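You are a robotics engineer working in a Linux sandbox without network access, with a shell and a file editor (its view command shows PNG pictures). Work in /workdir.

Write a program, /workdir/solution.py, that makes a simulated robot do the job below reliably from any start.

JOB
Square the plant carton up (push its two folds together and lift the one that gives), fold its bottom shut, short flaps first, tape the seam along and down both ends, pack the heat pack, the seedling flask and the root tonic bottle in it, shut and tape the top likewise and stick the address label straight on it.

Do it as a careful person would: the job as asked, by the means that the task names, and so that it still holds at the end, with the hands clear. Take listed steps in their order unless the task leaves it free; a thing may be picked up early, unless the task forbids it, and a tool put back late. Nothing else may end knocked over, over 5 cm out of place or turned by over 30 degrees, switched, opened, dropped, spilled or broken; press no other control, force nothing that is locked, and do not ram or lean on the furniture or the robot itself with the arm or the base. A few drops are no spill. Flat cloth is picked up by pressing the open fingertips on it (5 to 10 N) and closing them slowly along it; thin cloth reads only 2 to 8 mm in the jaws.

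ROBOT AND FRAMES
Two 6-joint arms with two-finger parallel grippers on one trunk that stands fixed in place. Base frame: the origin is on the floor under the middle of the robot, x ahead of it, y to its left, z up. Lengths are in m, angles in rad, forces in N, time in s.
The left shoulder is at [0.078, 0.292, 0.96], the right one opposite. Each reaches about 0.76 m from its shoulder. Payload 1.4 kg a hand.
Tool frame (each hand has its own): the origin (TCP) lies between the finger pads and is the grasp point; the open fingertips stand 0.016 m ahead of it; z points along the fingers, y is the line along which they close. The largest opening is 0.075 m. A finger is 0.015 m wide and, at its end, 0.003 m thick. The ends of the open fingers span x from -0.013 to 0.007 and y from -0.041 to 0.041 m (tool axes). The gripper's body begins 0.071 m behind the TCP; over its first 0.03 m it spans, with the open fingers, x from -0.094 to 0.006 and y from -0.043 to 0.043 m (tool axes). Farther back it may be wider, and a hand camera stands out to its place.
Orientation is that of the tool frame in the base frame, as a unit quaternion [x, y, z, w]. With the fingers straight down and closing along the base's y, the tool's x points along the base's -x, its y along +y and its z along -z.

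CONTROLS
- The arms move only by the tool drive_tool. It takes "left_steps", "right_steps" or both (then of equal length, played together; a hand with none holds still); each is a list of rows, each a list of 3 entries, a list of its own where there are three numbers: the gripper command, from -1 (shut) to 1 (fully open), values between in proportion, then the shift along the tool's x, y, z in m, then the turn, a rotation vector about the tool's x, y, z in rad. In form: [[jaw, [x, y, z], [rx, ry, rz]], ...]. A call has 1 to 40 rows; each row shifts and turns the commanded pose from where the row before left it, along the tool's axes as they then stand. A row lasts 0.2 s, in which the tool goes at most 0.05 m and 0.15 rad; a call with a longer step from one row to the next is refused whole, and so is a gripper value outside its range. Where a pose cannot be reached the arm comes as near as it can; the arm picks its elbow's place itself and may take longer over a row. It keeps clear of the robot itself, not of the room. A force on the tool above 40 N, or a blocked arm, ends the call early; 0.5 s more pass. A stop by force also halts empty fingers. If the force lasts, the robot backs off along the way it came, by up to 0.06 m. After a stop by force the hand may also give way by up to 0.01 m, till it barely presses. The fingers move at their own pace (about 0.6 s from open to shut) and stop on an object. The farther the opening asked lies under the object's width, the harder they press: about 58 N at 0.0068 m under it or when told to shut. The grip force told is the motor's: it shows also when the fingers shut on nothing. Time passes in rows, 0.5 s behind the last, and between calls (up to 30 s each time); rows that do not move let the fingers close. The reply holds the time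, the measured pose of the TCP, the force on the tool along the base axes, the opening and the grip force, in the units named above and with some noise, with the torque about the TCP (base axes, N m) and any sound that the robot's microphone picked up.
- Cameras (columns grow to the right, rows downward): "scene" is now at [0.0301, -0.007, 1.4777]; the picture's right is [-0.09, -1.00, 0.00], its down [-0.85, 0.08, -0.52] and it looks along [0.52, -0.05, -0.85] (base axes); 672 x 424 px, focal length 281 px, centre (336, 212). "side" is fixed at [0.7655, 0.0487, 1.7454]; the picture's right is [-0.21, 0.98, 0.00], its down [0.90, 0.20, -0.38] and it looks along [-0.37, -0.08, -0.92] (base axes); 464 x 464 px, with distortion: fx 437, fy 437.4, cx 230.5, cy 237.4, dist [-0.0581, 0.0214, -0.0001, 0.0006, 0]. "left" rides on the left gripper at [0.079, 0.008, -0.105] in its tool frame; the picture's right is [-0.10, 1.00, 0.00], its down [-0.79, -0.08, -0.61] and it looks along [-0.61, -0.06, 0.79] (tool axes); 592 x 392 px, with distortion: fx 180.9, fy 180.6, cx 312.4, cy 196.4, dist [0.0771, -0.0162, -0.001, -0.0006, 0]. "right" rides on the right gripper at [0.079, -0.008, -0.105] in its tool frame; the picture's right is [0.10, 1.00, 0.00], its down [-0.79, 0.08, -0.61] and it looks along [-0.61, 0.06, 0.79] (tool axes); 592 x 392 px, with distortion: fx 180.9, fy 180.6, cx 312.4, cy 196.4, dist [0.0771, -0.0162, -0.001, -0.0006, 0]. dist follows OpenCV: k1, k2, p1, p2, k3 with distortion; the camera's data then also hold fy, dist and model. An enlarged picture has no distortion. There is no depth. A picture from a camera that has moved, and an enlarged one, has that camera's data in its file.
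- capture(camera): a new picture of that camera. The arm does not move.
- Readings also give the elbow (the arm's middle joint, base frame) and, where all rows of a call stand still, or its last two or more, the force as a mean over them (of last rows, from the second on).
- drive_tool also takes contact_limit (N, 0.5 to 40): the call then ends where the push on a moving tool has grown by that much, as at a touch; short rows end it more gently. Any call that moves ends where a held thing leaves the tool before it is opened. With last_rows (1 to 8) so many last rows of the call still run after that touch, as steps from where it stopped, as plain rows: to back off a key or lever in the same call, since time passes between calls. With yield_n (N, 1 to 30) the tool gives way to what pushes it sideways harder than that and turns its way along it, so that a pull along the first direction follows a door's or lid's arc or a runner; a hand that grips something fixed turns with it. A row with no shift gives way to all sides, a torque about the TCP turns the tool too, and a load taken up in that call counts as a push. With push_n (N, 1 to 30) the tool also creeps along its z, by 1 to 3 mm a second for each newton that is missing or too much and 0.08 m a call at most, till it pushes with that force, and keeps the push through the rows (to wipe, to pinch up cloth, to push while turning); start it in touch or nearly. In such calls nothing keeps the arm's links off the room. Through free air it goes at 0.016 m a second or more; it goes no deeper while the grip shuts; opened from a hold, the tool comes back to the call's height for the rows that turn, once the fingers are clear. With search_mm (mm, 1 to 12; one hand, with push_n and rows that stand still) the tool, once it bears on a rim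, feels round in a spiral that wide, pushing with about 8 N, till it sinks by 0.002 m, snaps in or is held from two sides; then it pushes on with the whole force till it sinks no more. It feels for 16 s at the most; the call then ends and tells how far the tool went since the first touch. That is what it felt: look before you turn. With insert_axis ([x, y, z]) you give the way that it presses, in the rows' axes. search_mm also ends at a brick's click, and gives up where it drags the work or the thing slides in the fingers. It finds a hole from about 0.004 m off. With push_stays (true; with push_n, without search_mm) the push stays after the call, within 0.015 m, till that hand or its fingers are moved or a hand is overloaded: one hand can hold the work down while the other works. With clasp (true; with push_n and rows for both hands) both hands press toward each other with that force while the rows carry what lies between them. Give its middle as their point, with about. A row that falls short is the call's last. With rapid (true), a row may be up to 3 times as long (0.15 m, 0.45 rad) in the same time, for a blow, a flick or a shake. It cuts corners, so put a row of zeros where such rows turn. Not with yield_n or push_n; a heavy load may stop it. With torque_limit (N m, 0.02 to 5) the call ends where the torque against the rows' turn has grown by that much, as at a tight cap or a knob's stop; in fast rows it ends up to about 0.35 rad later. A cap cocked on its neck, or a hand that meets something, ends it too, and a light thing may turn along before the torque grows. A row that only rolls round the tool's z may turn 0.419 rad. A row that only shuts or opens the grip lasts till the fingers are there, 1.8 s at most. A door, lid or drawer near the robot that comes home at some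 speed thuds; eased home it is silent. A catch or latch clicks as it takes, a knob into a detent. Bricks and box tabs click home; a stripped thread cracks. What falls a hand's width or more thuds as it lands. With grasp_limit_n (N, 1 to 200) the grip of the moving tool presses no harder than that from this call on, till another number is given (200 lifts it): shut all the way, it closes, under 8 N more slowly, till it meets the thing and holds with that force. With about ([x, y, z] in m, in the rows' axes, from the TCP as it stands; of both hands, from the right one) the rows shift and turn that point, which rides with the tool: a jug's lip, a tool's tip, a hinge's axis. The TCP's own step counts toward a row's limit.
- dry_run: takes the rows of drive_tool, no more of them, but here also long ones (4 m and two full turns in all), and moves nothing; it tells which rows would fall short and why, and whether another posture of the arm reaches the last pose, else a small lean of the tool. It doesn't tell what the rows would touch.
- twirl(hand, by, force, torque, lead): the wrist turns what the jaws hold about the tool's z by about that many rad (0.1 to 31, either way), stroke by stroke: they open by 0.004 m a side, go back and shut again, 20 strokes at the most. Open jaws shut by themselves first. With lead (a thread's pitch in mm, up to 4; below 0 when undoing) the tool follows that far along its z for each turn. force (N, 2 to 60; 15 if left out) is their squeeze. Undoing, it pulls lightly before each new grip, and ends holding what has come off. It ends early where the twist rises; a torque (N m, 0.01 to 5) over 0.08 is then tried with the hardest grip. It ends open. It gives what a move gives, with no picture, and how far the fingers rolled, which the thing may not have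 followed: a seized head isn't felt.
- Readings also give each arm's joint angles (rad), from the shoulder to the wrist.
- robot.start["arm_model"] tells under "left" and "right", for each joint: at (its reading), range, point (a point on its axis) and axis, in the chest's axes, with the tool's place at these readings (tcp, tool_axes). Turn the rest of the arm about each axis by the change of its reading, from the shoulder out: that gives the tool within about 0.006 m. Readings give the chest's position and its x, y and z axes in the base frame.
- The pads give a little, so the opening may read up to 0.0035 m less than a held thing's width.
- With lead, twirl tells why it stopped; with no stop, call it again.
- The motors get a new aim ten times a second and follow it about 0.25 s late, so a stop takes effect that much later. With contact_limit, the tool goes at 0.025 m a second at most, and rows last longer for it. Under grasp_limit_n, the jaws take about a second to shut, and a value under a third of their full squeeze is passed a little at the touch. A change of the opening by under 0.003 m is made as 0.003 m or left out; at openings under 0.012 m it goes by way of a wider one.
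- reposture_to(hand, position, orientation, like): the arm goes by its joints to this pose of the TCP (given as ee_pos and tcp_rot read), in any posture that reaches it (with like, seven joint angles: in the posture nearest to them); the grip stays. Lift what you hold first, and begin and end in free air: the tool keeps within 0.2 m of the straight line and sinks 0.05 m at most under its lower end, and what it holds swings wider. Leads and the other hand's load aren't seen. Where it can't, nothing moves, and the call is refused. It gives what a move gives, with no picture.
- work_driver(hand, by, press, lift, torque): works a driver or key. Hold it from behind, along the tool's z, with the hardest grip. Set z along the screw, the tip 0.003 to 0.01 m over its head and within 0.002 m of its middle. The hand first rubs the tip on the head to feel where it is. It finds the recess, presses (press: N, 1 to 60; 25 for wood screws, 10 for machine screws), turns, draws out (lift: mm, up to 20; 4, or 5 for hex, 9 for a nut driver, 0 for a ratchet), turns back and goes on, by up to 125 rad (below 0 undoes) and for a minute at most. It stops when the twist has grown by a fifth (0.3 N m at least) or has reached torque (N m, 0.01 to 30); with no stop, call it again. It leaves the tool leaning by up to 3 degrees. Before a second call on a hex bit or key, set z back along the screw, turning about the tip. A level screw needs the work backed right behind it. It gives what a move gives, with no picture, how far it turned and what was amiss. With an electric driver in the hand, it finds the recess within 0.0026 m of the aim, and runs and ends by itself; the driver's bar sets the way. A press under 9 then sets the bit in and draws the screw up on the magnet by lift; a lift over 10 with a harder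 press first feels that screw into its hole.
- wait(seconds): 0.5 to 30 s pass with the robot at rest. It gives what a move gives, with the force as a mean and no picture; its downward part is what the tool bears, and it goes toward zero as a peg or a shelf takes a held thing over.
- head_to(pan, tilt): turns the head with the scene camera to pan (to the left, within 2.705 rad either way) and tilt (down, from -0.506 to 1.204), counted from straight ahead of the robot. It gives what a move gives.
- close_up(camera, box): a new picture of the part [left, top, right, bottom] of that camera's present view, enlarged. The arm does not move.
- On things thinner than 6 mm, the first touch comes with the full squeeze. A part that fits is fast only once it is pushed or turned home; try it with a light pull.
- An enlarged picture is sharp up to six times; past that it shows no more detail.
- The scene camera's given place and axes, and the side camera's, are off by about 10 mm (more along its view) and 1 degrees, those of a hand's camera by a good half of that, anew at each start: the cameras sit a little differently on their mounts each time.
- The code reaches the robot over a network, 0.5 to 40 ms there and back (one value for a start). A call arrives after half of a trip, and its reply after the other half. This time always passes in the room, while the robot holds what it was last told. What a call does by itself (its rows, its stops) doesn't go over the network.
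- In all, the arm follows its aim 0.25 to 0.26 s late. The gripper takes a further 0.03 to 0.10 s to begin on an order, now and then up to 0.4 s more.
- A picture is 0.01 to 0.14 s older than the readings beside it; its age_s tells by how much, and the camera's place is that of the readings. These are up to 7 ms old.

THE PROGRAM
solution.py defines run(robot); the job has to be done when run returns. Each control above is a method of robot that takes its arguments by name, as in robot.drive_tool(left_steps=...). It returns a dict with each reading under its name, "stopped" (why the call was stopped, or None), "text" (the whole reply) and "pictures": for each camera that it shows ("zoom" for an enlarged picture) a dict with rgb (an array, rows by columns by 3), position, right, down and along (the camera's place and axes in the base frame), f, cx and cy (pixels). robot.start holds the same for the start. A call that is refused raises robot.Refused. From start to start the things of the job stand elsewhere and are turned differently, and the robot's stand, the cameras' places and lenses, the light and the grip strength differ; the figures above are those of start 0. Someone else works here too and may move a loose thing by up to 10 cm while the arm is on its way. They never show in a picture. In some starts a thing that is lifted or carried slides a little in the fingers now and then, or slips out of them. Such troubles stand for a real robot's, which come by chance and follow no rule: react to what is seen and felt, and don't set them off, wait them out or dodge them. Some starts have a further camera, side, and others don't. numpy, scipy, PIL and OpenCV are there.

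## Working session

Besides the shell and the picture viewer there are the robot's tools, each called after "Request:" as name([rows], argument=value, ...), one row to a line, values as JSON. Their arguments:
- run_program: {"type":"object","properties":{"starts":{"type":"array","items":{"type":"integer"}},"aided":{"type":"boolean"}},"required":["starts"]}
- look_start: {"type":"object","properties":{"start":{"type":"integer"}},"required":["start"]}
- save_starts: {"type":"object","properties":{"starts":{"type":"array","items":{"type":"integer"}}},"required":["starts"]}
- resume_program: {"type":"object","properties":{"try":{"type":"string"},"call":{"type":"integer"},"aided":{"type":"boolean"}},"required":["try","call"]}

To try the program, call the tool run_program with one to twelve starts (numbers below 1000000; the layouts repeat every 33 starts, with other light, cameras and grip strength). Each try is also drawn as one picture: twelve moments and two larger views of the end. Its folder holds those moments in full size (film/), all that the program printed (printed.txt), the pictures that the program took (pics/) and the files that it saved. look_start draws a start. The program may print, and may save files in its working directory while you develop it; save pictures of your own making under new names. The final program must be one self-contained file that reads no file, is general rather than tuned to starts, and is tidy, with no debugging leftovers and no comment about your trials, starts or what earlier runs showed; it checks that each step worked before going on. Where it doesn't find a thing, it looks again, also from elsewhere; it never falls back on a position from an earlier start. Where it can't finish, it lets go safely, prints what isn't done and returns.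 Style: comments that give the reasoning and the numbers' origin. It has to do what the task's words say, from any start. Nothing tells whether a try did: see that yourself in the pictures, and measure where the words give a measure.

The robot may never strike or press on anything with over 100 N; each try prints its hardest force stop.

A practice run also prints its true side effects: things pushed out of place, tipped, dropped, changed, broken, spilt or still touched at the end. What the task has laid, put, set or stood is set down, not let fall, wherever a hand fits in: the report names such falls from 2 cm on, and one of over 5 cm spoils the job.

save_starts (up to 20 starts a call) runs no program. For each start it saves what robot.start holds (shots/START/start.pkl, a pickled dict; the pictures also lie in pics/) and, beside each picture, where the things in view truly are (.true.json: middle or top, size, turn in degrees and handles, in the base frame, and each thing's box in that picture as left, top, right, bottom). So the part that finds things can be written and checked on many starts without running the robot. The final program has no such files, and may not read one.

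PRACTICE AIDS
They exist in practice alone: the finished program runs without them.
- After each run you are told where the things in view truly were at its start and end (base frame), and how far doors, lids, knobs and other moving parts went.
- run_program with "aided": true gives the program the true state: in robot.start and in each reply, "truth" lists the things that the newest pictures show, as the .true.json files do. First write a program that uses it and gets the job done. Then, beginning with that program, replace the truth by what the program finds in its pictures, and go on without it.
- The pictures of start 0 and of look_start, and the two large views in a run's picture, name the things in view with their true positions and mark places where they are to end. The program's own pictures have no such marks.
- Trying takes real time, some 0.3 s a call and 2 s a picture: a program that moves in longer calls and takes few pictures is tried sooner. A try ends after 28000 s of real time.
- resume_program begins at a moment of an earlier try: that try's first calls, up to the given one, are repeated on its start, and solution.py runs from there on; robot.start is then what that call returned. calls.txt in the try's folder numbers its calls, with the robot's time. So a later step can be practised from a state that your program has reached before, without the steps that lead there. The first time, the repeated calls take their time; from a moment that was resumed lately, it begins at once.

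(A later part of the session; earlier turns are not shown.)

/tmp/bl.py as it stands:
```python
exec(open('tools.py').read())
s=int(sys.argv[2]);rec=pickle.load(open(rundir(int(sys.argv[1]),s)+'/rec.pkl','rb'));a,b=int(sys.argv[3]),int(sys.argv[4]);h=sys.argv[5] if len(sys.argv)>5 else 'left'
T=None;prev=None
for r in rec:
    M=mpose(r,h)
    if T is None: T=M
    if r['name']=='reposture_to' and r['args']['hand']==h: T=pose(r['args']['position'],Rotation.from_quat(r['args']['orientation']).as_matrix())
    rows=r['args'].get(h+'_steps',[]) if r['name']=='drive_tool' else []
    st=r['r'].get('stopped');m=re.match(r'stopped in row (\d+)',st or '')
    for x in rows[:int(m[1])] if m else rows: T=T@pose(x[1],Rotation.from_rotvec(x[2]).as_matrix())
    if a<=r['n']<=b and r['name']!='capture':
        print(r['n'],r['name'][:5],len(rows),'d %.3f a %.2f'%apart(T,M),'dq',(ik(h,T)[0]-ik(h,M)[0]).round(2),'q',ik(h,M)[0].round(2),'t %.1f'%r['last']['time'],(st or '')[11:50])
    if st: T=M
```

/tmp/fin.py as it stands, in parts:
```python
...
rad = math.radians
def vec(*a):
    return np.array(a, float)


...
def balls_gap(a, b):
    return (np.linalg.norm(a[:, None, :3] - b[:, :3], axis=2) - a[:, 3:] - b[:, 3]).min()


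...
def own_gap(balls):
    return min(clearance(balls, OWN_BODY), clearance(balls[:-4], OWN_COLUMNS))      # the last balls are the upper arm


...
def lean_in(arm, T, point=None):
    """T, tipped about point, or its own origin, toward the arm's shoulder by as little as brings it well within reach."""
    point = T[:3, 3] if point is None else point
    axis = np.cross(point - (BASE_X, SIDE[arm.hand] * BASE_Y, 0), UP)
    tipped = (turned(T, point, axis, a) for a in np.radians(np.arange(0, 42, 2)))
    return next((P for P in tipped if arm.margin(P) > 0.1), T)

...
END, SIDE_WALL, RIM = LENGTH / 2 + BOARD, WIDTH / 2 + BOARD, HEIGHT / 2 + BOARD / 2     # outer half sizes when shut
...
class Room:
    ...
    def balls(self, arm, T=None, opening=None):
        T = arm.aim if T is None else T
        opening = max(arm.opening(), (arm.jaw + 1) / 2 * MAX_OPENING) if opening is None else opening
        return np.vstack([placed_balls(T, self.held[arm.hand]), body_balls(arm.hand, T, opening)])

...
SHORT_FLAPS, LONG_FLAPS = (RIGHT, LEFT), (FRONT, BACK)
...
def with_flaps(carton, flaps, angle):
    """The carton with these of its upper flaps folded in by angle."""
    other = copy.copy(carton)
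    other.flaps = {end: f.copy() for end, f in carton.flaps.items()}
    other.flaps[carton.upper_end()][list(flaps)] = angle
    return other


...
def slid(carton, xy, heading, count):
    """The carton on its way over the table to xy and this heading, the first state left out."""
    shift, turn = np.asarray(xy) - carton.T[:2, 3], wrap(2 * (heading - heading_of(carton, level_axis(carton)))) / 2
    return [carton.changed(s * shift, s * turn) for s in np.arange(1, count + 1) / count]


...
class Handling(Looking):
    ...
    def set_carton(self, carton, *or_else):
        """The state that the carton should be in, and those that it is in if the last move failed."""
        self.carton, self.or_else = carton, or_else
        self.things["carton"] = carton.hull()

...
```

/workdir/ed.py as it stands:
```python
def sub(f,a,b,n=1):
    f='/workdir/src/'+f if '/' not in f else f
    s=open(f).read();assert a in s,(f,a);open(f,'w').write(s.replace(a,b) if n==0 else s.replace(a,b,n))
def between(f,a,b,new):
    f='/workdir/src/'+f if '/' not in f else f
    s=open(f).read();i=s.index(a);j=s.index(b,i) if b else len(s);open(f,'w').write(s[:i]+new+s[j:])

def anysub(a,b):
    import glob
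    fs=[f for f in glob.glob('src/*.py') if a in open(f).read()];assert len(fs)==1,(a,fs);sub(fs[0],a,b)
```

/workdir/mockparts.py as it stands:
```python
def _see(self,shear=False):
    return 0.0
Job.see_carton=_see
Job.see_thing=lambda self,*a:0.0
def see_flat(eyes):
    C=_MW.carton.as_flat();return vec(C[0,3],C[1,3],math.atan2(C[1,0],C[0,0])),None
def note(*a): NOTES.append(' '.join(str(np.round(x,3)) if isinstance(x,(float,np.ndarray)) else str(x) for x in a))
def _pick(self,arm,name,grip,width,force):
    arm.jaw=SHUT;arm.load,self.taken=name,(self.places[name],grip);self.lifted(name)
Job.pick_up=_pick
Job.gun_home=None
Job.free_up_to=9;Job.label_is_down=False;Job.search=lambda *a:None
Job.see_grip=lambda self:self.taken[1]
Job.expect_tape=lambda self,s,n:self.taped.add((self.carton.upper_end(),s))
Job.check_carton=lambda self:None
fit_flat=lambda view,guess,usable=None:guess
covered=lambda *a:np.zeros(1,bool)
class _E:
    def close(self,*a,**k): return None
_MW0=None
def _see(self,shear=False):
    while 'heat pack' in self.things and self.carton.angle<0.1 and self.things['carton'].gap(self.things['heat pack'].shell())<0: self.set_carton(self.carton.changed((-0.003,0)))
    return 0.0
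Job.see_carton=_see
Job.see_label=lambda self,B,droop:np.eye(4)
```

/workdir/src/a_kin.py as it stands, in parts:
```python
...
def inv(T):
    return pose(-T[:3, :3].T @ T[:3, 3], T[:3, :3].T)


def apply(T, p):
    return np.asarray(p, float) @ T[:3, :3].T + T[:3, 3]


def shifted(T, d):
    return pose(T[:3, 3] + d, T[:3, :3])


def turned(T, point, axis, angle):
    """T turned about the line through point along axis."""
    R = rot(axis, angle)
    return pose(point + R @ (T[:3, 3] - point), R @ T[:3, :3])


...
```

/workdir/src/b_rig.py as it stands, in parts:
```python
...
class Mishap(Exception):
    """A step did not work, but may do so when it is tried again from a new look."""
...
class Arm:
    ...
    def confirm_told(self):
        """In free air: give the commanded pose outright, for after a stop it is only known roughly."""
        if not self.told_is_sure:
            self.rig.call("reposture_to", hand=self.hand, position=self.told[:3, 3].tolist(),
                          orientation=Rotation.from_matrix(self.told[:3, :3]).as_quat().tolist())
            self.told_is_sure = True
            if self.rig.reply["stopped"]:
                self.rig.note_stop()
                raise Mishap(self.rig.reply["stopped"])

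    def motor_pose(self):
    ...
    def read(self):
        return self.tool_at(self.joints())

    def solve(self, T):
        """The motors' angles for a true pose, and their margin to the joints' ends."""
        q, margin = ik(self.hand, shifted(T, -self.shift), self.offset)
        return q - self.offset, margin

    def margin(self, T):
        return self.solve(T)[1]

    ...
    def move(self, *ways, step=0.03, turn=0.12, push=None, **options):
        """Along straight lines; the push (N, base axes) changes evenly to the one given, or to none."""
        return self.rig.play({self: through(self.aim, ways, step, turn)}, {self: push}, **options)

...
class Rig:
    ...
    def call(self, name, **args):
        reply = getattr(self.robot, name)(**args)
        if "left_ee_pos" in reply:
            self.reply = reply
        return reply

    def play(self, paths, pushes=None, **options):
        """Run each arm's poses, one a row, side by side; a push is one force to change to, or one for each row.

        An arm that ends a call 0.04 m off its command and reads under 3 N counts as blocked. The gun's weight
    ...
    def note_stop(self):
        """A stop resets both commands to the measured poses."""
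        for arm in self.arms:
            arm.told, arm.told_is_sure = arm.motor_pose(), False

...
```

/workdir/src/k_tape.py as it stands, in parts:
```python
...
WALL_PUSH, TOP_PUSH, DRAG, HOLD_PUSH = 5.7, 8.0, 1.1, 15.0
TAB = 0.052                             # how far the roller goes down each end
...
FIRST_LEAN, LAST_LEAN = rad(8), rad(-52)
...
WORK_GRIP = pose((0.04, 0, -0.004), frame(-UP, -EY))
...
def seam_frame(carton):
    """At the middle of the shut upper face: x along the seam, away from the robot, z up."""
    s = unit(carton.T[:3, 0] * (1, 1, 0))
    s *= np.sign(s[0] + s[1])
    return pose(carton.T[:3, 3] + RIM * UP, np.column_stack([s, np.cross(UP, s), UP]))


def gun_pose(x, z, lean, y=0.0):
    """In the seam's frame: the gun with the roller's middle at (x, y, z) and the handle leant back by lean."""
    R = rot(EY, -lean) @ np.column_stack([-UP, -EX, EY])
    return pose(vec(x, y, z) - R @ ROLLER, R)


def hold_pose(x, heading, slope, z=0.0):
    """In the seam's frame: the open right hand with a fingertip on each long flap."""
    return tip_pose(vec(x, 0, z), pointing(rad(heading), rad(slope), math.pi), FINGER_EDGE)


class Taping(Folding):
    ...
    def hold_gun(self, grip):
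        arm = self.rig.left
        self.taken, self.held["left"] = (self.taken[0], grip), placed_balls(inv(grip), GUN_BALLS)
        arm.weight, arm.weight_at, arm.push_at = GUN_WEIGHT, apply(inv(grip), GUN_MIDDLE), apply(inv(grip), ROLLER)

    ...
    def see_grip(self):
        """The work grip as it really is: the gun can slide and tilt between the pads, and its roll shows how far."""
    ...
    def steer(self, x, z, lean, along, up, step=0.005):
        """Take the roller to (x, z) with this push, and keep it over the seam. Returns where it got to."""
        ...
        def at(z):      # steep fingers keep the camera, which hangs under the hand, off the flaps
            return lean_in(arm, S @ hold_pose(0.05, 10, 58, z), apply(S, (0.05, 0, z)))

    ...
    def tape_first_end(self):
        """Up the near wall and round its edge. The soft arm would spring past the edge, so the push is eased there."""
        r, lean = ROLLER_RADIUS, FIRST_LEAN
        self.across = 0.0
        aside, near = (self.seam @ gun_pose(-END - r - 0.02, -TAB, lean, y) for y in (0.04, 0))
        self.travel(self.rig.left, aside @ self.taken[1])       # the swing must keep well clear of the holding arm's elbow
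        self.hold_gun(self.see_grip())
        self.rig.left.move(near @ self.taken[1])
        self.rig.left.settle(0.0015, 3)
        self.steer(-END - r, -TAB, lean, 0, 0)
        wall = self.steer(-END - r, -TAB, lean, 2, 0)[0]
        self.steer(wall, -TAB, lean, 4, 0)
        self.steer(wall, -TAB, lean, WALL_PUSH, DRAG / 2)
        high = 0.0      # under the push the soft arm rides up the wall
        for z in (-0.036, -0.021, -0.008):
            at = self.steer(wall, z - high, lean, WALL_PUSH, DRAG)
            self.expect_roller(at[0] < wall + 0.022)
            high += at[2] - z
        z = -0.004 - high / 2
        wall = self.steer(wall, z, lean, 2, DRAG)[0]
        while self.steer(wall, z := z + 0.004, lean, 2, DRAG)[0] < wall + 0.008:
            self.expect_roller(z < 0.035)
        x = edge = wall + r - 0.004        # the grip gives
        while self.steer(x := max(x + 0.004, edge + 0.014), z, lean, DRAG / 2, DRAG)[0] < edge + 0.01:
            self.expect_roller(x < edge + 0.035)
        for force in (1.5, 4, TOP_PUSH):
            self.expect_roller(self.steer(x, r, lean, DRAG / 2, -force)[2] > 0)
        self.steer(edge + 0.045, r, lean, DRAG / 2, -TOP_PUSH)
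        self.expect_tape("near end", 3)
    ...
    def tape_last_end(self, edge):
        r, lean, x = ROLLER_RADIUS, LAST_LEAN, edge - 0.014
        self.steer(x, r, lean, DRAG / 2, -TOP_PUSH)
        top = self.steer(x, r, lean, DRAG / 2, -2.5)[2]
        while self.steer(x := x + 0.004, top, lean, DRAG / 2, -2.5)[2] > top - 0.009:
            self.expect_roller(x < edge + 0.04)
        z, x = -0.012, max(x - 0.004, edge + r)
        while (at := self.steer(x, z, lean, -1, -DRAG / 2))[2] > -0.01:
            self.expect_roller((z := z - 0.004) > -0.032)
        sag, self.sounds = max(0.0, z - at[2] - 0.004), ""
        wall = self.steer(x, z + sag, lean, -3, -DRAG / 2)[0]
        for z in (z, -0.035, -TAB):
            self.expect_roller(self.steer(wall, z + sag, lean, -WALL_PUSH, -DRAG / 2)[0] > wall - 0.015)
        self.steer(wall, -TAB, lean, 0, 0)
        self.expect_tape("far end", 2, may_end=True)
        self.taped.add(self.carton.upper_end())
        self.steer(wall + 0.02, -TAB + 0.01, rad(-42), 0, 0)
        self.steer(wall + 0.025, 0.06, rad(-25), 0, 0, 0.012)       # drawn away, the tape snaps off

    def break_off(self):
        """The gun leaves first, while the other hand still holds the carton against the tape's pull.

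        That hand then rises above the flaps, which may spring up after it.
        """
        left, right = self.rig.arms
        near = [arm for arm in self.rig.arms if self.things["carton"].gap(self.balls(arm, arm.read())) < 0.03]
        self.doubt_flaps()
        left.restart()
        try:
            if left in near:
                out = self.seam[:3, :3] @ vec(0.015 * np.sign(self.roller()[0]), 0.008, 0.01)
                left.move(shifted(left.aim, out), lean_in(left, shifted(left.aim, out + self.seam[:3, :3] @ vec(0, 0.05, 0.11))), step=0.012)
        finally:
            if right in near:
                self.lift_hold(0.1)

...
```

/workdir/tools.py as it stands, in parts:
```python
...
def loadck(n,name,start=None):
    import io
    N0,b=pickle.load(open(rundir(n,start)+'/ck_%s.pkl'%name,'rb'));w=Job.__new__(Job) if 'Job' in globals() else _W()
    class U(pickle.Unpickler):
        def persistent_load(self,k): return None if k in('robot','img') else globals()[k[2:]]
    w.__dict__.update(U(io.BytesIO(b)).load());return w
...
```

```bash
cd /workdir && python3 /tmp/bl.py 140 247 423 438 left | grep -v " 0 d " | cut -c1-150; python3 /tmp/bl.py 140 248 415 428 left | grep -v " 0 d " | cut -c1-150; grep -n "def taping_spot" -A12 src/*.py; grep -n "TAPING_HEADING =\|TAPING_HEADING," src/*.py | head -3; grep -n "def lean_in" -A14 src/*.py
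```

```text
423 drive 10 d 0.019 a 0.03 dq [0.01 0.03 0.01 0.01 0.01 0.03] q [-0.19  0.36  1.53 -0.13 -0.96 -0.28] t 734.5 
424 drive 10 d 0.017 a 0.04 dq [ 0.01  0.03 -0.01 -0.01  0.01  0.06] q [-0.09  0.64  1.22 -0.09 -1.07 -0.48] t 737.2 
425 drive 9 d 0.013 a 0.08 dq [ 0.01  0.01  0.02 -0.05  0.01  0.06] q [-0.02  1.02  0.69  0.06 -1.14 -0.68] t 739.6 
432 drive 4 d 0.031 a 0.08 dq [ 0.   -0.08  0.07 -0.08  0.   -0.01] q [-0.01  1.28  0.28  0.27 -1.15 -0.59] t 750.0 
433 drive 1 d 0.055 a 0.07 dq [-0.   -0.04 -0.08  0.01 -0.01 -0.05] q [-0.01  1.25  0.35  0.22 -1.13 -0.64] t 751.0 
434 drive 10 d 0.018 a 0.07 dq [-0.   -0.01 -0.03  0.03 -0.03 -0.07] q [ 0.01  1.11  0.68 -0.1  -1.14 -0.61] t 753.6 
435 drive 7 d 0.033 a 0.04 dq [ 0.01  0.01 -0.11  0.03 -0.02 -0.04] q [ 0.01  1.23  0.37  0.18 -1.2  -0.68] t 755.5 
436 drive 2 d 0.011 a 0.03 dq [-0.01  0.02 -0.07  0.02 -0.01 -0.05] q [-0.01  1.21  0.33  0.21 -1.2  -0.73] t 756.5 
437 drive 8 d 0.007 a 0.02 dq [-0.01 -0.   -0.02  0.01 -0.01  0.01] q [-0.05  1.02  0.71  0.04 -1.21 -0.83] t 758.6 
438 drive 13 d 0.007 a 0.05 dq [ 0.01  0.02 -0.06  0.04 -0.02 -0.04] q [ 0.05  0.95  0.32  0.5  -1.31 -0.77] t 761.8 
415 drive 9 d 0.022 a 0.04 dq [ 0.01  0.03 -0.    0.03  0.    0.04] q [-0.18  0.3   1.68 -0.32 -0.96 -0.47] t 646.0 
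416 drive 9 d 0.020 a 0.04 dq [ 0.01  0.03 -0.01 -0.01  0.    0.06] q [-0.09  0.56  1.38 -0.28 -1.06 -0.67] t 648.3 
417 drive 9 d 0.018 a 0.08 dq [ 0.01  0.04 -0.02 -0.03  0.    0.07] q [-0.02  0.86  1.   -0.2  -1.13 -0.88] t 650.7 
423 drive 4 d 0.020 a 0.09 dq [ 0.01  0.04 -0.03 -0.02  0.01  0.08] q [-0.01  0.95  0.84 -0.13 -1.15 -0.88] t 660.1 
424 drive 1 d 0.011 a 0.06 dq [ 0.    0.01 -0.04 -0.02  0.01  0.  ] q [-0.01  0.95  0.83 -0.12 -1.14 -0.88] t 660.9 
425 drive 1 d 0.008 a 0.04 dq [ 0.01  0.02 -0.04 -0.02 -0.01 -0.  ] q [-0.    0.97  0.79 -0.11 -1.14 -0.87] t 661.6 
426 drive 1 d 0.008 a 0.04 dq [ 0.01  0.02 -0.05 -0.01 -0.01  0.  ] q [ 0.    1.    0.75 -0.09 -1.14 -0.87] t 662.3 
427 drive 1 d 0.008 a 0.04 dq [ 0.01  0.02 -0.05 -0.01 -0.01  0.  ] q [ 0.01  1.02  0.7  -0.07 -1.15 -0.87] t 663.0 
428 drive 1 d 0.012 a 0.02 dq [ 0.    0.   -0.03 -0.01 -0.01 -0.02] q [ 0.01  1.08  0.61 -0.03 -1.15 -0.84] t 664.0 
src/h_hold.py:166:    def taping_spot(self):
src/h_hold.py-167-        """The bottom's seam lies higher than the top's, so it must be nearer for the gun to reach its far end."""
src/h_hold.py-168-        return self.spot(vec(max(0.432, self.table_edge + 0.09) if self.carton.upper_end() == BOTTOM else 0.45, 0.045))
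src/h_hold.py-169-
src/h_hold.py-170-    def slide_carton(self, xy, heading):
src/h_hold.py-171-        """The standing carton is led by one of its upper long flaps, or if it is on end by the uppermost flap."""
src/h_hold.py-172-        states, end, best = [self.carton] + slid(self.carton, xy, heading, 12), self.carton.upper_end(), (-1.0,)
src/h_hold.py-173-        flaps = [uppermost_flap(self.carton)] if level_axis(self.carton) else LONG_FLAPS
src/h_hold.py-174-        for flap in sorted(flaps, key=lambda flap: flap_frame(self.carton, flap, end)[0, 3]):
src/h_hold.py-175-            if best[0] < 0.012:
src/h_hold.py-176-                best = max(best, (*self.plan_pinch(flap, end, states, 0.012), flap), key=lambda b: b[0])
src/h_hold.py-177-        note("slide", xy, heading, best[0])
src/h_hold.py-178-        if best[0] < 0:
src/h_hold.py:8:TAPING_HEADING = rad(27)        # of the seam: the gun arm passes on its left, the holding arm on its right
src/x_job.py:121:        self.bring_carton(self.taping_spot(), TAPING_HEADING, 0.014, rad(4))
src/d_room.py:96:def lean_in(arm, T, point=None):
src/d_room.py-97-    """T, tipped about point, or its own origin, toward the arm's shoulder by as little as brings it well within reach."""
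src/d_room.py-98-    point = T[:3, 3] if point is None else point
src/d_room.py-99-    axis = np.cross(point - (BASE_X, SIDE[arm.hand] * BASE_Y, 0), UP)
src/d_room.py-100-    tipped = (turned(T, point, axis, a) for a in np.radians(np.arange(0, 42, 2)))
src/d_room.py-101-    return next((P for P in tipped if arm.margin(P) > 0.1), T)
```

```bash
cd /workdir && grep -n "def loadck" -A16 tools.py; grep -h "dragged" runs/140_*/log.txt runs/139_*/log.txt -B1 | grep carton | awk '{print $4,$5,$6}' | tr -d '[]' | awk '$3>0.85{printf "%s,%s ", $1,$2}'; sed -n 1,12p src/h_hold.py; sed -n 150,165p src/h_hold.py; sed -n 178,232p src/h_hold.py
```

```text
41:def loadck(n,name,start=None):
42-    import io
43-    N0,b=pickle.load(open(rundir(n,start)+'/ck_%s.pkl'%name,'rb'));w=Job.__new__(Job) if 'Job' in globals() else _W()
44-    class U(pickle.Unpickler):
45-        def persistent_load(self,k): return None if k in('robot','img') else globals()[k[2:]]
46-    w.__dict__.update(U(io.BytesIO(b)).load());return w
47-def recview(w,r):
48-    """calibrated View of a recorded picture"""
49-    w.rig.reply=r['last'];return w.eyes.placed(r['args']['camera'],loadpic(r['file']))
50-def planeview(v,M,a0,a1,b0,b1,z,res=0.00025,grid=0.01,lab=2):
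51-    a=np.arange(a0,a1,res);b=np.arange(b0,b1,res)
52-    P=np.stack(np.broadcast_arrays(a[None,:],b[:,None],z),-1)
53-    im=v.sample(v.rgb,apply(M,P));k=int(round(grid/res))
54-    for i in range(0,len(a),k):
55-        im[::4,i]=(0,255,255)
56-        if i%(k*lab)==0: cv2.putText(im,'%d'%round(a[i]*1000),(i,10),0,0.35,(255,255,0))
57-    for i in range(0,len(b),k):
0.4401,0.0369 0.4395,0.035 0.444,0.0319 0.4465,0.0369 0.4403,0.04 0.4446,0.0462 0.4346,0.0469 0.4533,0.0381 0.4457,0.035 0.442,0.0381 0.4426,0.0362 0.4445,0.0412 0.4464,0.04 0.4489,0.0369 0.4445,0.0319 0.4414,0.0381 0.4426,0.0406 0.4357,0.0462 0.437,0.045 

# ------------------------------------------- watching the carton and sliding it

SHORT_FLAPS, LONG_FLAPS = (RIGHT, LEFT), (FRONT, BACK)
# Where the arms' reach and their joints' ranges serve each part of the work best.
FOLDING_SPOT, TIPPING_SPOT, PACKING_SPOT = vec(0.48, 0.0), vec(0.50, 0.0), vec(0.46, 0.01)
TAPING_HEADING = rad(27)        # of the seam: the gun arm passes on its left, the holding arm on its right
STAND_OFF = pose((0, 0, -0.04))         # in the tool's frame: from where a flap is approached
TIP_CORNER = {1: vec(0.007, 0, TIP), -1: vec(-0.0065, 0, TIP)}       # on the camera's side and on the other; the pads grip there
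DEBUG = None


    def leave_flap(self, arm, carton, flap, opening=0.04):
        """Let go, and draw the whole hand clear of the carton, which stands like this now."""
        arm.grip(jaw_for(opening))
        self.set_carton(carton)
        way = [lean_in(arm, off_flap(arm.aim, flap_frame(carton, flap, carton.upper_end())))]
        while self.things["carton"].gap(self.balls(arm, way[-1])) < 0.02 and len(way) < 6:
            way.append(lean_in(arm, shifted(way[-1], 0.02 * UP)))
        arm.move(*way, step=0.02)

    def spot(self, xy):
        """This place, or the nearest to its left at which the carton can turn without touching the feeder."""
        while self.things["feeder"].gap(np.array([(*xy, TABLE + 0.04, math.hypot(END, SIDE_WALL))])) < 0.01:
            xy = xy + vec(0, 0.005)
        return xy

        if best[0] < 0:
            raise Mishap("no hand finds room to slide the carton")
        _, arm, way, flap = best
        self.pinch_flap(arm, way[0], flap, end)
        self.rig.play({arm: through(arm.aim, way[1:], 0.012, 0.06)})
        arm.settle(0.002)
        self.leave_flap(arm, states[-1], flap)

    def plan_push(self, arm, states):
        """The room and the way for pushing the lying tube sideways, with both fingertips at the foot of a short wall.

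        A push on a leaning wall would fold the tube up, so there the fingertips glide on the table and meet the fold.
        """
        s, height = SIDE[arm.hand], 0.03 if states[0].angle > rad(75) else 0.001
        foot = vec(0, FLAT_HALF[1] - (s < 0) * LENGTH + s * BOARD, height)
        holds = [tip_pose(foot, rot(EX, -s * rad(lean)) @ frame(-UP, -s * side * EX), TIP_CORNER[side])
                 for lean in ((35, 50, 62) if height > 0.01 else (0, 5, 10)) for side in (1, -1)]
        frames = [c.as_flat() for c in states]
        ways = [[frames[0] @ shifted(T, (0, 0.015 * s, z)) for z in (0.04, 0)] + [C @ T for C in frames] for T in holds]
        i, room = self.best_ways({arm: [[shifted(T, 0.01 * UP) for T in way] for way in ways]}, states[:1] * 2 + states, {arm: MAX_OPENING}, 0.01)
        note("push", arm.hand, i, room)
        return min(room, self.carton_room(states[1:])), ways[i]

    def push_tube(self, arm, way, goal):
        arm.jaw, arm.push_at = OPEN, vec(0, 0, TIP)
        self.travel(arm, way[0])
        self.check_carton()
        arm.move(shifted(way[1], 0.006 * UP), step=0.015)
        arm.settle()
        arm.move(way[1], push=-UP)
        arm.move(*way[2:], step=0.008, push=-UP + unit((way[-1] - way[2])[:3, 3]))
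        arm.move(way[-1] @ inv(way[2]) @ way[0], step=0.015)
        self.set_carton(goal)
        self.park()
        self.see_carton(shear=True)

    def with_room(self, plan):
        """plan(carton) gives its room first. If that is short, a lying tube is pushed to where it is not."""
        best = plan(self.carton)
        most, push = best[0] + 0.002, None
        for dy in (-0.04, 0.04, -0.07, -0.10, 0.07, -0.13) if abs(self.carton.T[2, 2]) < 0.5 else ():
            if most > 0.009:
                break
            states = [self.carton] + slid(self.carton, self.carton.T[:2, 3] + (0, dy), math.pi / 2, 4)
            arm = self.rig.left if dy < 0 else self.rig.right
            room, way = self.plan_push(arm, states)
            if room > most and (room := min(room, plan(states[-1])[0])) > most:
                most, push = room, (arm, way, states[-1])
        note("with room", best[0], most, push and push[2].T[:2, 3])
        if push:
            self.push_tube(*push)
            best = plan(self.carton)
        if best[0] < -0.004:
            raise Mishap("the hands find no room at the carton")
        return best
```

```bash
cd /workdir && cat > /tmp/k20.py <<'E'
exec(open('tools.py').read())
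w=loadck(140,'7',247);L,R=w.rig.arms
w.taken=(None,WORK_GRIP);w.hold_gun(WORK_GRIP)
c0=w.carton
for h in (27,29):
  for x,y in((0.42,0.04),(0.43,0.04),(0.44,0.037),(0.45,0.037)):
    c=slid(c0,vec(x,y),rad(h),2)[-1];w.set_carton(with_flaps(c,LONG_FLAPS,math.pi/2));S=seam_frame(c)
    out=[]
    for nm,G,H in(('near',gun_pose(-END-0.032,-TAB,FIRST_LEAN),hold_pose(0.05,73,22)),('wall',gun_pose(-END-0.012,-TAB,FIRST_LEAN),hold_pose(0.05,73,22)),('top0',gun_pose(-END+0.045,0.012,FIRST_LEAN),hold_pose(0.05,73,22)),
                ('t30',gun_pose(0.085,0.012,rad(-30)),hold_pose(-0.04,20,45)),('t36',gun_pose(0.085,0.012,rad(-36)),hold_pose(-0.04,20,45)),('t52',gun_pose(0.1,0.012,LAST_LEAN),hold_pose(-0.04,20,45)),('far',gun_pose(0.127,-0.012,LAST_LEAN),hold_pose(-0.04,20,45))):
        T=S@G@WORK_GRIP;b=w.balls(L,T,0.022)
        out.append('%s q3 %.2f m %.2f own %.0f arm %.0f'%(nm,L.solve(T)[0][2],L.margin(T),1000*own_gap(b),1000*balls_gap(b,w.balls(R,S@H,0.075))))
    print(h,x,' | '.join(out))
E
python3 /tmp/k20.py
```

```text
27 0.42 near q3 2.56 m 0.50 own 81 arm 87 | wall q3 2.56 m 0.50 own 87 arm 84 | top0 q3 2.31 m 0.74 own 121 arm 35 | t30 q3 1.52 m 0.50 own 121 arm 43 | t36 q3 1.44 m 0.48 own 119 arm 56 | t52 q3 1.12 m 0.41 own 108 arm 99 | far q3 0.96 m 0.29 own 101 arm 125
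27 0.43 near q3 2.54 m 0.51 own 86 arm 83 | wall q3 2.54 m 0.51 own 90 arm 82 | top0 q3 2.29 m 0.76 own 122 arm 35 | t30 q3 1.46 m 0.50 own 120 arm 43 | t36 q3 1.38 m 0.47 own 117 arm 56 | t52 q3 1.03 m 0.36 own 106 arm 99 | far q3 0.84 m 0.20 own 98 arm 125
27 0.44 near q3 2.52 m 0.53 own 92 arm 79 | wall q3 2.51 m 0.54 own 96 arm 79 | top0 q3 2.27 m 0.79 own 123 arm 35 | t30 q3 1.40 m 0.50 own 119 arm 43 | t36 q3 1.31 m 0.48 own 116 arm 56 | t52 q3 0.93 m 0.26 own 103 arm 99 | far q3 0.70 m 0.10 own 95 arm 125
27 0.45 near q3 2.50 m 0.55 own 97 arm 75 | wall q3 2.50 m 0.56 own 100 arm 77 | top0 q3 2.24 m 0.81 own 123 arm 35 | t30 q3 1.34 m 0.50 own 117 arm 43 | t36 q3 1.24 m 0.48 own 114 arm 56 | t52 q3 0.81 m 0.17 own 100 arm 99 | far q3 0.50 m 0.00 own 91 arm 125
29 0.42 near q3 2.53 m 0.52 own 83 arm 78 | wall q3 2.54 m 0.52 own 91 arm 78 | top0 q3 2.30 m 0.75 own 121 arm 35 | t30 q3 1.57 m 0.53 own 122 arm 43 | t36 q3 1.49 m 0.50 own 120 arm 56 | t52 q3 1.20 m 0.43 own 110 arm 99 | far q3 1.06 m 0.38 own 104 arm 125
29 0.43 near q3 2.52 m 0.53 own 88 arm 75 | wall q3 2.52 m 0.53 own 95 arm 76 | top0 q3 2.29 m 0.77 own 122 arm 35 | t30 q3 1.51 m 0.53 own 121 arm 43 | t36 q3 1.43 m 0.50 own 118 arm 56 | t52 q3 1.11 m 0.44 own 108 arm 99 | far q3 0.96 m 0.29 own 101 arm 125
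29 0.44 near q3 2.50 m 0.56 own 94 arm 70 | wall q3 2.49 m 0.56 own 100 arm 72 | top0 q3 2.26 m 0.80 own 123 arm 35 | t30 q3 1.45 m 0.53 own 120 arm 43 | t36 q3 1.37 m 0.51 own 117 arm 56 | t52 q3 1.02 m 0.35 own 105 arm 99 | far q3 0.84 m 0.19 own 98 arm 125
29 0.45 near q3 2.48 m 0.57 own 99 arm 67 | wall q3 2.48 m 0.58 own 104 arm 69 | top0 q3 2.24 m 0.82 own 123 arm 35 | t30 q3 1.39 m 0.53 own 118 arm 43 | t36 q3 1.30 m 0.51 own 116 arm 56 | t52 q3 0.92 m 0.26 own 103 arm 99 | far q3 0.70 m 0.10 own 95 arm 125
```

```bash
cd /workdir && python3 - <<'E'
exec(open('ed.py').read())
sub('b_rig.py','''            if self.rig.reply["stopped"]:
                self.rig.note_stop()
                raise Mishap(self.rig.reply["stopped"])
''','')
sub('b_rig.py','''            self.reply = reply
        return reply
''','''            self.reply = reply
            if reply["stopped"] and name != "drive_tool":
                self.note_stop()
                raise Mishap(reply["stopped"])
        return reply
''')
sub('h_hold.py','max(0.432, self.table_edge + 0.09)','max(0.42, self.table_edge + 0.078)')
sub('k_tape.py','''        z = -0.004 - high / 2
        wall = self.steer(wall, z, lean, 2, DRAG)[0]
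''','''        z, felt = -0.004 - high / 2, at[0] + r - 0.004
        wall = self.steer(wall, z, lean, 2, DRAG)[0]
''')
sub('k_tape.py','''        self.see_grip()
        return edge

''','''        self.see_grip()
        return (felt + 0.003 - END) / 2     # the mean of the edge that was felt and the one that was seen

''')
sub('k_tape.py','''        top = self.steer(x, r, lean, DRAG / 2, -2.5)[2]
''','''        top = max(0.004, self.steer(x, r, lean, DRAG / 2, -2.5)[2])
''')
sub('k_tape.py','''                left.move(shifted(left.aim, out), lean_in(left, shifted(left.aim, out + self.seam[:3, :3] @ vec(0, 0.05, 0.11))), step=0.012)
''','''                lean = math.asin((inv(self.seam) @ left.aim @ inv(self.taken[1]))[0, 0])
                T = turned(left.aim, apply(left.aim, left.push_at), self.seam[:3, 1], min(0.0, lean + rad(20)))
                left.move(shifted(left.aim, out), shifted(T, out + self.seam[:3, :3] @ vec(0, 0.05, 0.11)), step=0.012)
''')
sub('k_tape.py','''        """The gun leaves first, while the other hand still holds the carton against the tape's pull.

        That hand then rises above the flaps, which may spring up after it.
''','''        """The gun leaves first, while the other hand still holds the carton against the tape's pull.

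        It is righted as it rises, or its arm would be stretched too far to bear it. The holding hand
        then rises above the flaps, which may spring up after it.
''')
E
grep -n "wait" src/*.py | cut -c1-170; grep -n "def turned" -A5 src/a_kin.py; cat md; W=140 ./lv 140 245 | sed -n '1,40p' | grep -n -B8 -A6 "call 88" 
```

```text
src/g_look.py:45:        return "held thing" in (self.rig.reply["stopped"] or "") or self.rig.call("wait", seconds=1)[arm.hand + "_opening"] < 0.006
src/h_square.py:162:        self.rig.call("wait", seconds=3)
src/h_square.py:207:        self.rig.call("wait", seconds=SET_TIME)
src/j_fold.py:48:                self.rig.call("wait", seconds=SET_TIME)
src/j_fold.py:79:        self.rig.call("wait", seconds=SET_TIME)
src/j_fold.py:128:        self.rig.call("wait", seconds=SET_TIME)
src/k_tape.py:176:        self.rig.call("wait", seconds=SET_TIME)
59:def turned(T, point, axis, angle):
60-    """T turned about the line through point along axis."""
61-    R = rot(axis, angle)
62-    return pose(point + R @ (T[:3, 3] - point), R @ T[:3, :3])
63-
64-
#!/bin/bash
# ./md RUN START CKPT COUNT "tag tag" ["FOCUS,SPAN,CAMS"] : dev build that runs COUNT steps from a checkpoint with snapshots
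cp exp/deb.py /tmp/deb.py
echo "COUNT=$4;TAGS='$5 mishap'.split()" >> /tmp/deb.py
[ -n "$6" ] && echo "FOCUS,SPAN,CAMS=$6" >> /tmp/deb.py
./mk /tmp/deb.py $1 $3 $2
16-[65] search gun [0.4507 0.5084] [0.1, 0.0, 0.75]
17-[71] search label [ 0.6477 -0.1841] [1.0, 0.44, 0.43]
18-   T  [0.468, 0.205, 0.742] -88.0 0 {'Fb': 0.0, 'Lb': 0.0, 'lw': 2.0}
19-===== 0 lay the tape gun ready cpu 34
20-[76] last look gun 0.7134831460674157 0.0032580449424137064
21-[77] close in [ 0.0007 -0.0005 -0.    ]
22-[78] pick gun 0.0218 0.022
23-[79] low way True
24:  !! call 88 drive_tool stopped in row 1 (left hand): the force on the tool passed its limit at 40 N (the readings are from after the stop);
25-[88] MISHAP stopped in row 1 (left hand): the force on the tool passed its limit at 40 N (the readings are from after the stop); the command
26-   T  [0.468, 0.205, 0.742] -88.0 0 {}
27-[98] carton False [0.465  0.1353 0.7461] 2.0 [58259] fill 0.940 off 0.0012
28-[99] fallen? heat pack [0.625  0.3933] score 0.48 share 0.43
29-   T  [0.468, 0.205, 0.742] -88.0 0 {'Fb': 0.0, 'Lb': 0.0, 'lw': 2.0}
30-===== 1 make room cpu 45
```

```bash
cd /workdir && ./rc 140 245 80 92 left | cut -c1-170; ./tg 140 245 80 90 "green tape gun"; python3 /tmp/bl.py 140 245 80 90 left | cut -c1-150; cat runs/140_start245/printed.txt | head -5; sed -n 25,60p src/g_look.py
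```

```text
80 drive_ 14 aim [0.231 0.768 0.815] told [0.517 0.522 0.846] read [0.23  0.775 0.821] q [-1.26  1.06  0.85  1.23  1.22 -1.63] F [ -4. -16.  -5.] op 0.022 
81 drive_ 2 aim [0.231 0.768 0.785] told [0.238 0.78  0.832] read [0.238 0.775 0.805] q [-1.26  1.06  0.92  1.15  1.16 -1.63] F [ 2. 10.  2.] op 0.022 
82 drive_ 1 aim [0.231 0.768 0.785] told [0.239 0.781 0.797] read [0.24  0.776 0.799] q [-1.26  1.07  0.91  1.14  1.17 -1.63] F [-3. -5.  3.] op 0.022 
83 drive_ 1 aim [0.231 0.768 0.785] told [0.239 0.784 0.788] read [0.238 0.777 0.79 ] q [-1.25  1.08  0.92  1.12  1.2  -1.63] F [ -5. -11.   3.] op 0.022 
84 drive_ 1 aim [0.231 0.768 0.785] told [0.232 0.779 0.775] read [0.238 0.777 0.791] q [-1.25  1.1   0.89  1.14  1.2  -1.63] F [-4. -8.  2.] op 0.022 
85 drive_ 1 aim [0.231 0.768 0.785] told [0.23  0.778 0.778] read [0.237 0.778 0.791] q [-1.25  1.1   0.89  1.14  1.2  -1.63] F [-0.  1.  3.] op 0.022 
86 drive_ 4 aim [0.231 0.768 0.765] told [0.224 0.78  0.781] read [0.235 0.779 0.789] q [-1.26  1.09  0.92  1.11  1.2  -1.63] F [ 0.  4. 12.] op 0.022 
87 drive_ 1 aim [0.231 0.768 0.765] told [0.225 0.777 0.754] read [0.234 0.779 0.789] q [-1.26  1.09  0.92  1.11  1.21 -1.63] F [ 1.  6. 14.] op 0.022 
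88 drive_ 1 aim [0.231 0.768 0.765] told [0.217 0.769 0.74 ] read [0.222 0.77  0.763] q [-1.25  1.13  0.94  1.1   1.26 -1.63] F [2. 5. 1.] op 0.066 stopped in row 1 (left
89 close_ - aim [0.218 0.762 0.759] told [0.222 0.77  0.763] read [0.222 0.77  0.763] q [-1.25  1.13  0.94  1.1   1.26 -1.63] F [2. 5. 1.] op 0.066 
90 drive_ 1 aim [0.218 0.762 0.759] told [0.222 0.77  0.763] read [0.221 0.766 0.763] q [-1.25  1.13  0.94  1.12  1.27 -1.63] F [1. 3. 3.] op 0.074 
91 drive_ 1 aim [0.218 0.762 0.759] told [0.222 0.77  0.763] read [0.221 0.766 0.763] q [-1.25  1.13  0.94  1.12  1.27 -1.63] F [1. 3. 3.] op 0.074 
92 drive_ 3 aim [0.21  0.768 0.793] told [0.222 0.77  0.763] read [0.213 0.773 0.789] q [-1.27  1.1   0.88  1.2   1.28 -1.66] F [ 0.  1. -2.] op 0.075 
80  l14 0.230 0.775 0.821 o21.8 g60 | 0.293 0.762 0.790 y-22 t9
81  l2 0.238 0.775 0.805 o21.8 g60 | 0.304 0.760 0.779 y-22 t4
82  l1 0.240 0.776 0.799 o21.8 g60 | 0.305 0.761 0.776 y-22 t3
83  l1 0.238 0.777 0.790 o21.8 g60 | 0.304 0.761 0.769 y-22 t0
84  l1 0.238 0.777 0.791 o21.8 g60 | 0.304 0.761 0.769 y-22 t0
85  l1 0.237 0.778 0.791 o21.8 g60 | 0.304 0.761 0.769 y-22 t0
86  l4 0.235 0.779 0.789 o21.8 g60 | 0.304 0.761 0.769 y-22 t0
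87  l1 0.234 0.779 0.789 o21.8 g60 | 0.304 0.761 0.769 y-22 t0
88  l1 0.222 0.770 0.763 o65.6 g0 | 0.304 0.762 0.769 y-23 t0 STOP row 1 (left hand): the force on the tool passed i
90  l1 0.221 0.766 0.763 o74.4 g0 | 0.304 0.762 0.769 y-23 t0
80 drive 14 d 0.015 a 0.05 dq [-0.   -0.01 -0.03  0.   -0.04  0.01] q [ 1.26  1.06  0.85  1.23 -0.35  1.63] t 122.1 
81 drive 2 d 0.009 a 0.03 dq [-0.01  0.02 -0.01 -0.02  0.02  0.01] q [ 1.26  1.06  0.91  1.15 -0.41  1.63] t 123.3 
82 drive 1 d 0.014 a 0.07 dq [-0.01  0.03 -0.02 -0.03  0.06  0.  ] q [ 1.26  1.07  0.91  1.14 -0.4   1.64] t 124.0 
83 drive 1 d 0.016 a 0.07 dq [-0.01  0.04 -0.02 -0.01  0.07  0.01] q [ 1.25  1.08  0.92  1.12 -0.37  1.63] t 124.8 
84 drive 1 d 0.015 a 0.08 dq [-0.01  0.03 -0.01 -0.    0.08  0.01] q [ 1.25  1.1   0.89  1.15 -0.37  1.63] t 125.6 
85 drive 1 d 0.016 a 0.08 dq [-0.    0.01  0.02 -0.02  0.08  0.01] q [ 1.25  1.1   0.89  1.14 -0.37  1.63] t 126.3 
86 drive 4 d 0.036 a 0.07 dq [-0.    0.06  0.02 -0.05  0.07  0.01] q [ 1.26  1.09  0.92  1.11 -0.37  1.64] t 127.6 
87 drive 1 d 0.053 a 0.12 dq [-0.01  0.08  0.03 -0.05  0.1   0.01] q [ 1.26  1.09  0.92  1.11 -0.36  1.63] t 128.4 
88 drive 1 d 0.023 a 0.04 dq [-0.    0.04  0.01 -0.04  0.04  0.01] q [ 1.26  1.13  0.94  1.1  -0.3   1.63] t 129.3 row 1 (left hand): the force on the
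89 close 0 d 0.000 a 0.00 dq [0. 0. 0. 0. 0. 0.] q [ 1.26  1.13  0.94  1.1  -0.3   1.63] t 129.3 
90 drive 1 d 0.004 a 0.02 dq [ 0.    0.    0.   -0.02 -0.    0.  ] q [ 1.25  1.13  0.94  1.12 -0.3   1.63] t 130.3 
        if share > FOUND[name] and apart(seen, self.places[name])[0] > 0.015:
            self.put(name, seen)
            raise Mishap("the %s has been moved" % name)
        arm.move(T, step=0.012)
        note("close in", arm.read()[:3, 3] - T[:3, 3])
        if (T - arm.read())[:3, 3] @ T[:3, 2] > 0.009:
            raise Mishap("the fingers have met something on their way to the %s" % name)
        arm.settle()

    def pick_up(self, arm, name, grip, width, force):
        """Shut the jaws, which stand round the thing with this grip, and see that they meet its width."""
        opening = arm.grip(SHUT, force)
        note("pick", name, opening, width)
        if not -0.006 < opening - width < 0.005:
            raise Mishap("the jaws missed the %s" % name)
        arm.load, self.taken = name, (arm.aim @ inv(grip), grip)
        self.lifted(name)

    def has_lost(self, arm):
        """Either the robot has just told so, or the jaws show it by shutting."""
        return "held thing" in (self.rig.reply["stopped"] or "") or self.rig.call("wait", seconds=1)[arm.hand + "_opening"] < 0.006

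    def laid(self, arm, T):
        """What the hand held now lies at T, or under it. An item in the carton is packed, and needs no more watching."""
        name, arm.load, arm.weight, self.held[arm.hand] = arm.load, None, 0.0, np.zeros((0, 4))
        if name == "gun" or not self.is_over_carton(T):
            self.put(name, flat_pose(*T[:2, 3], yaw_of(T)) @ STANCE[name])

    def is_over_carton(self, T):
        return self.things["carton"].gap(np.array([(*T[:2, 3], TABLE + 0.05, 0)])) < 0

    def find_lost(self, name, T):
        """What slipped from the jaws over the carton may yet have bounced off it."""
        if name not in self.places:
            found, share = self.look_near(name, flat_pose(*T[:2, 3], 0) @ STANCE[name])
            if share > 0.75 and not self.is_over_carton(found):
```

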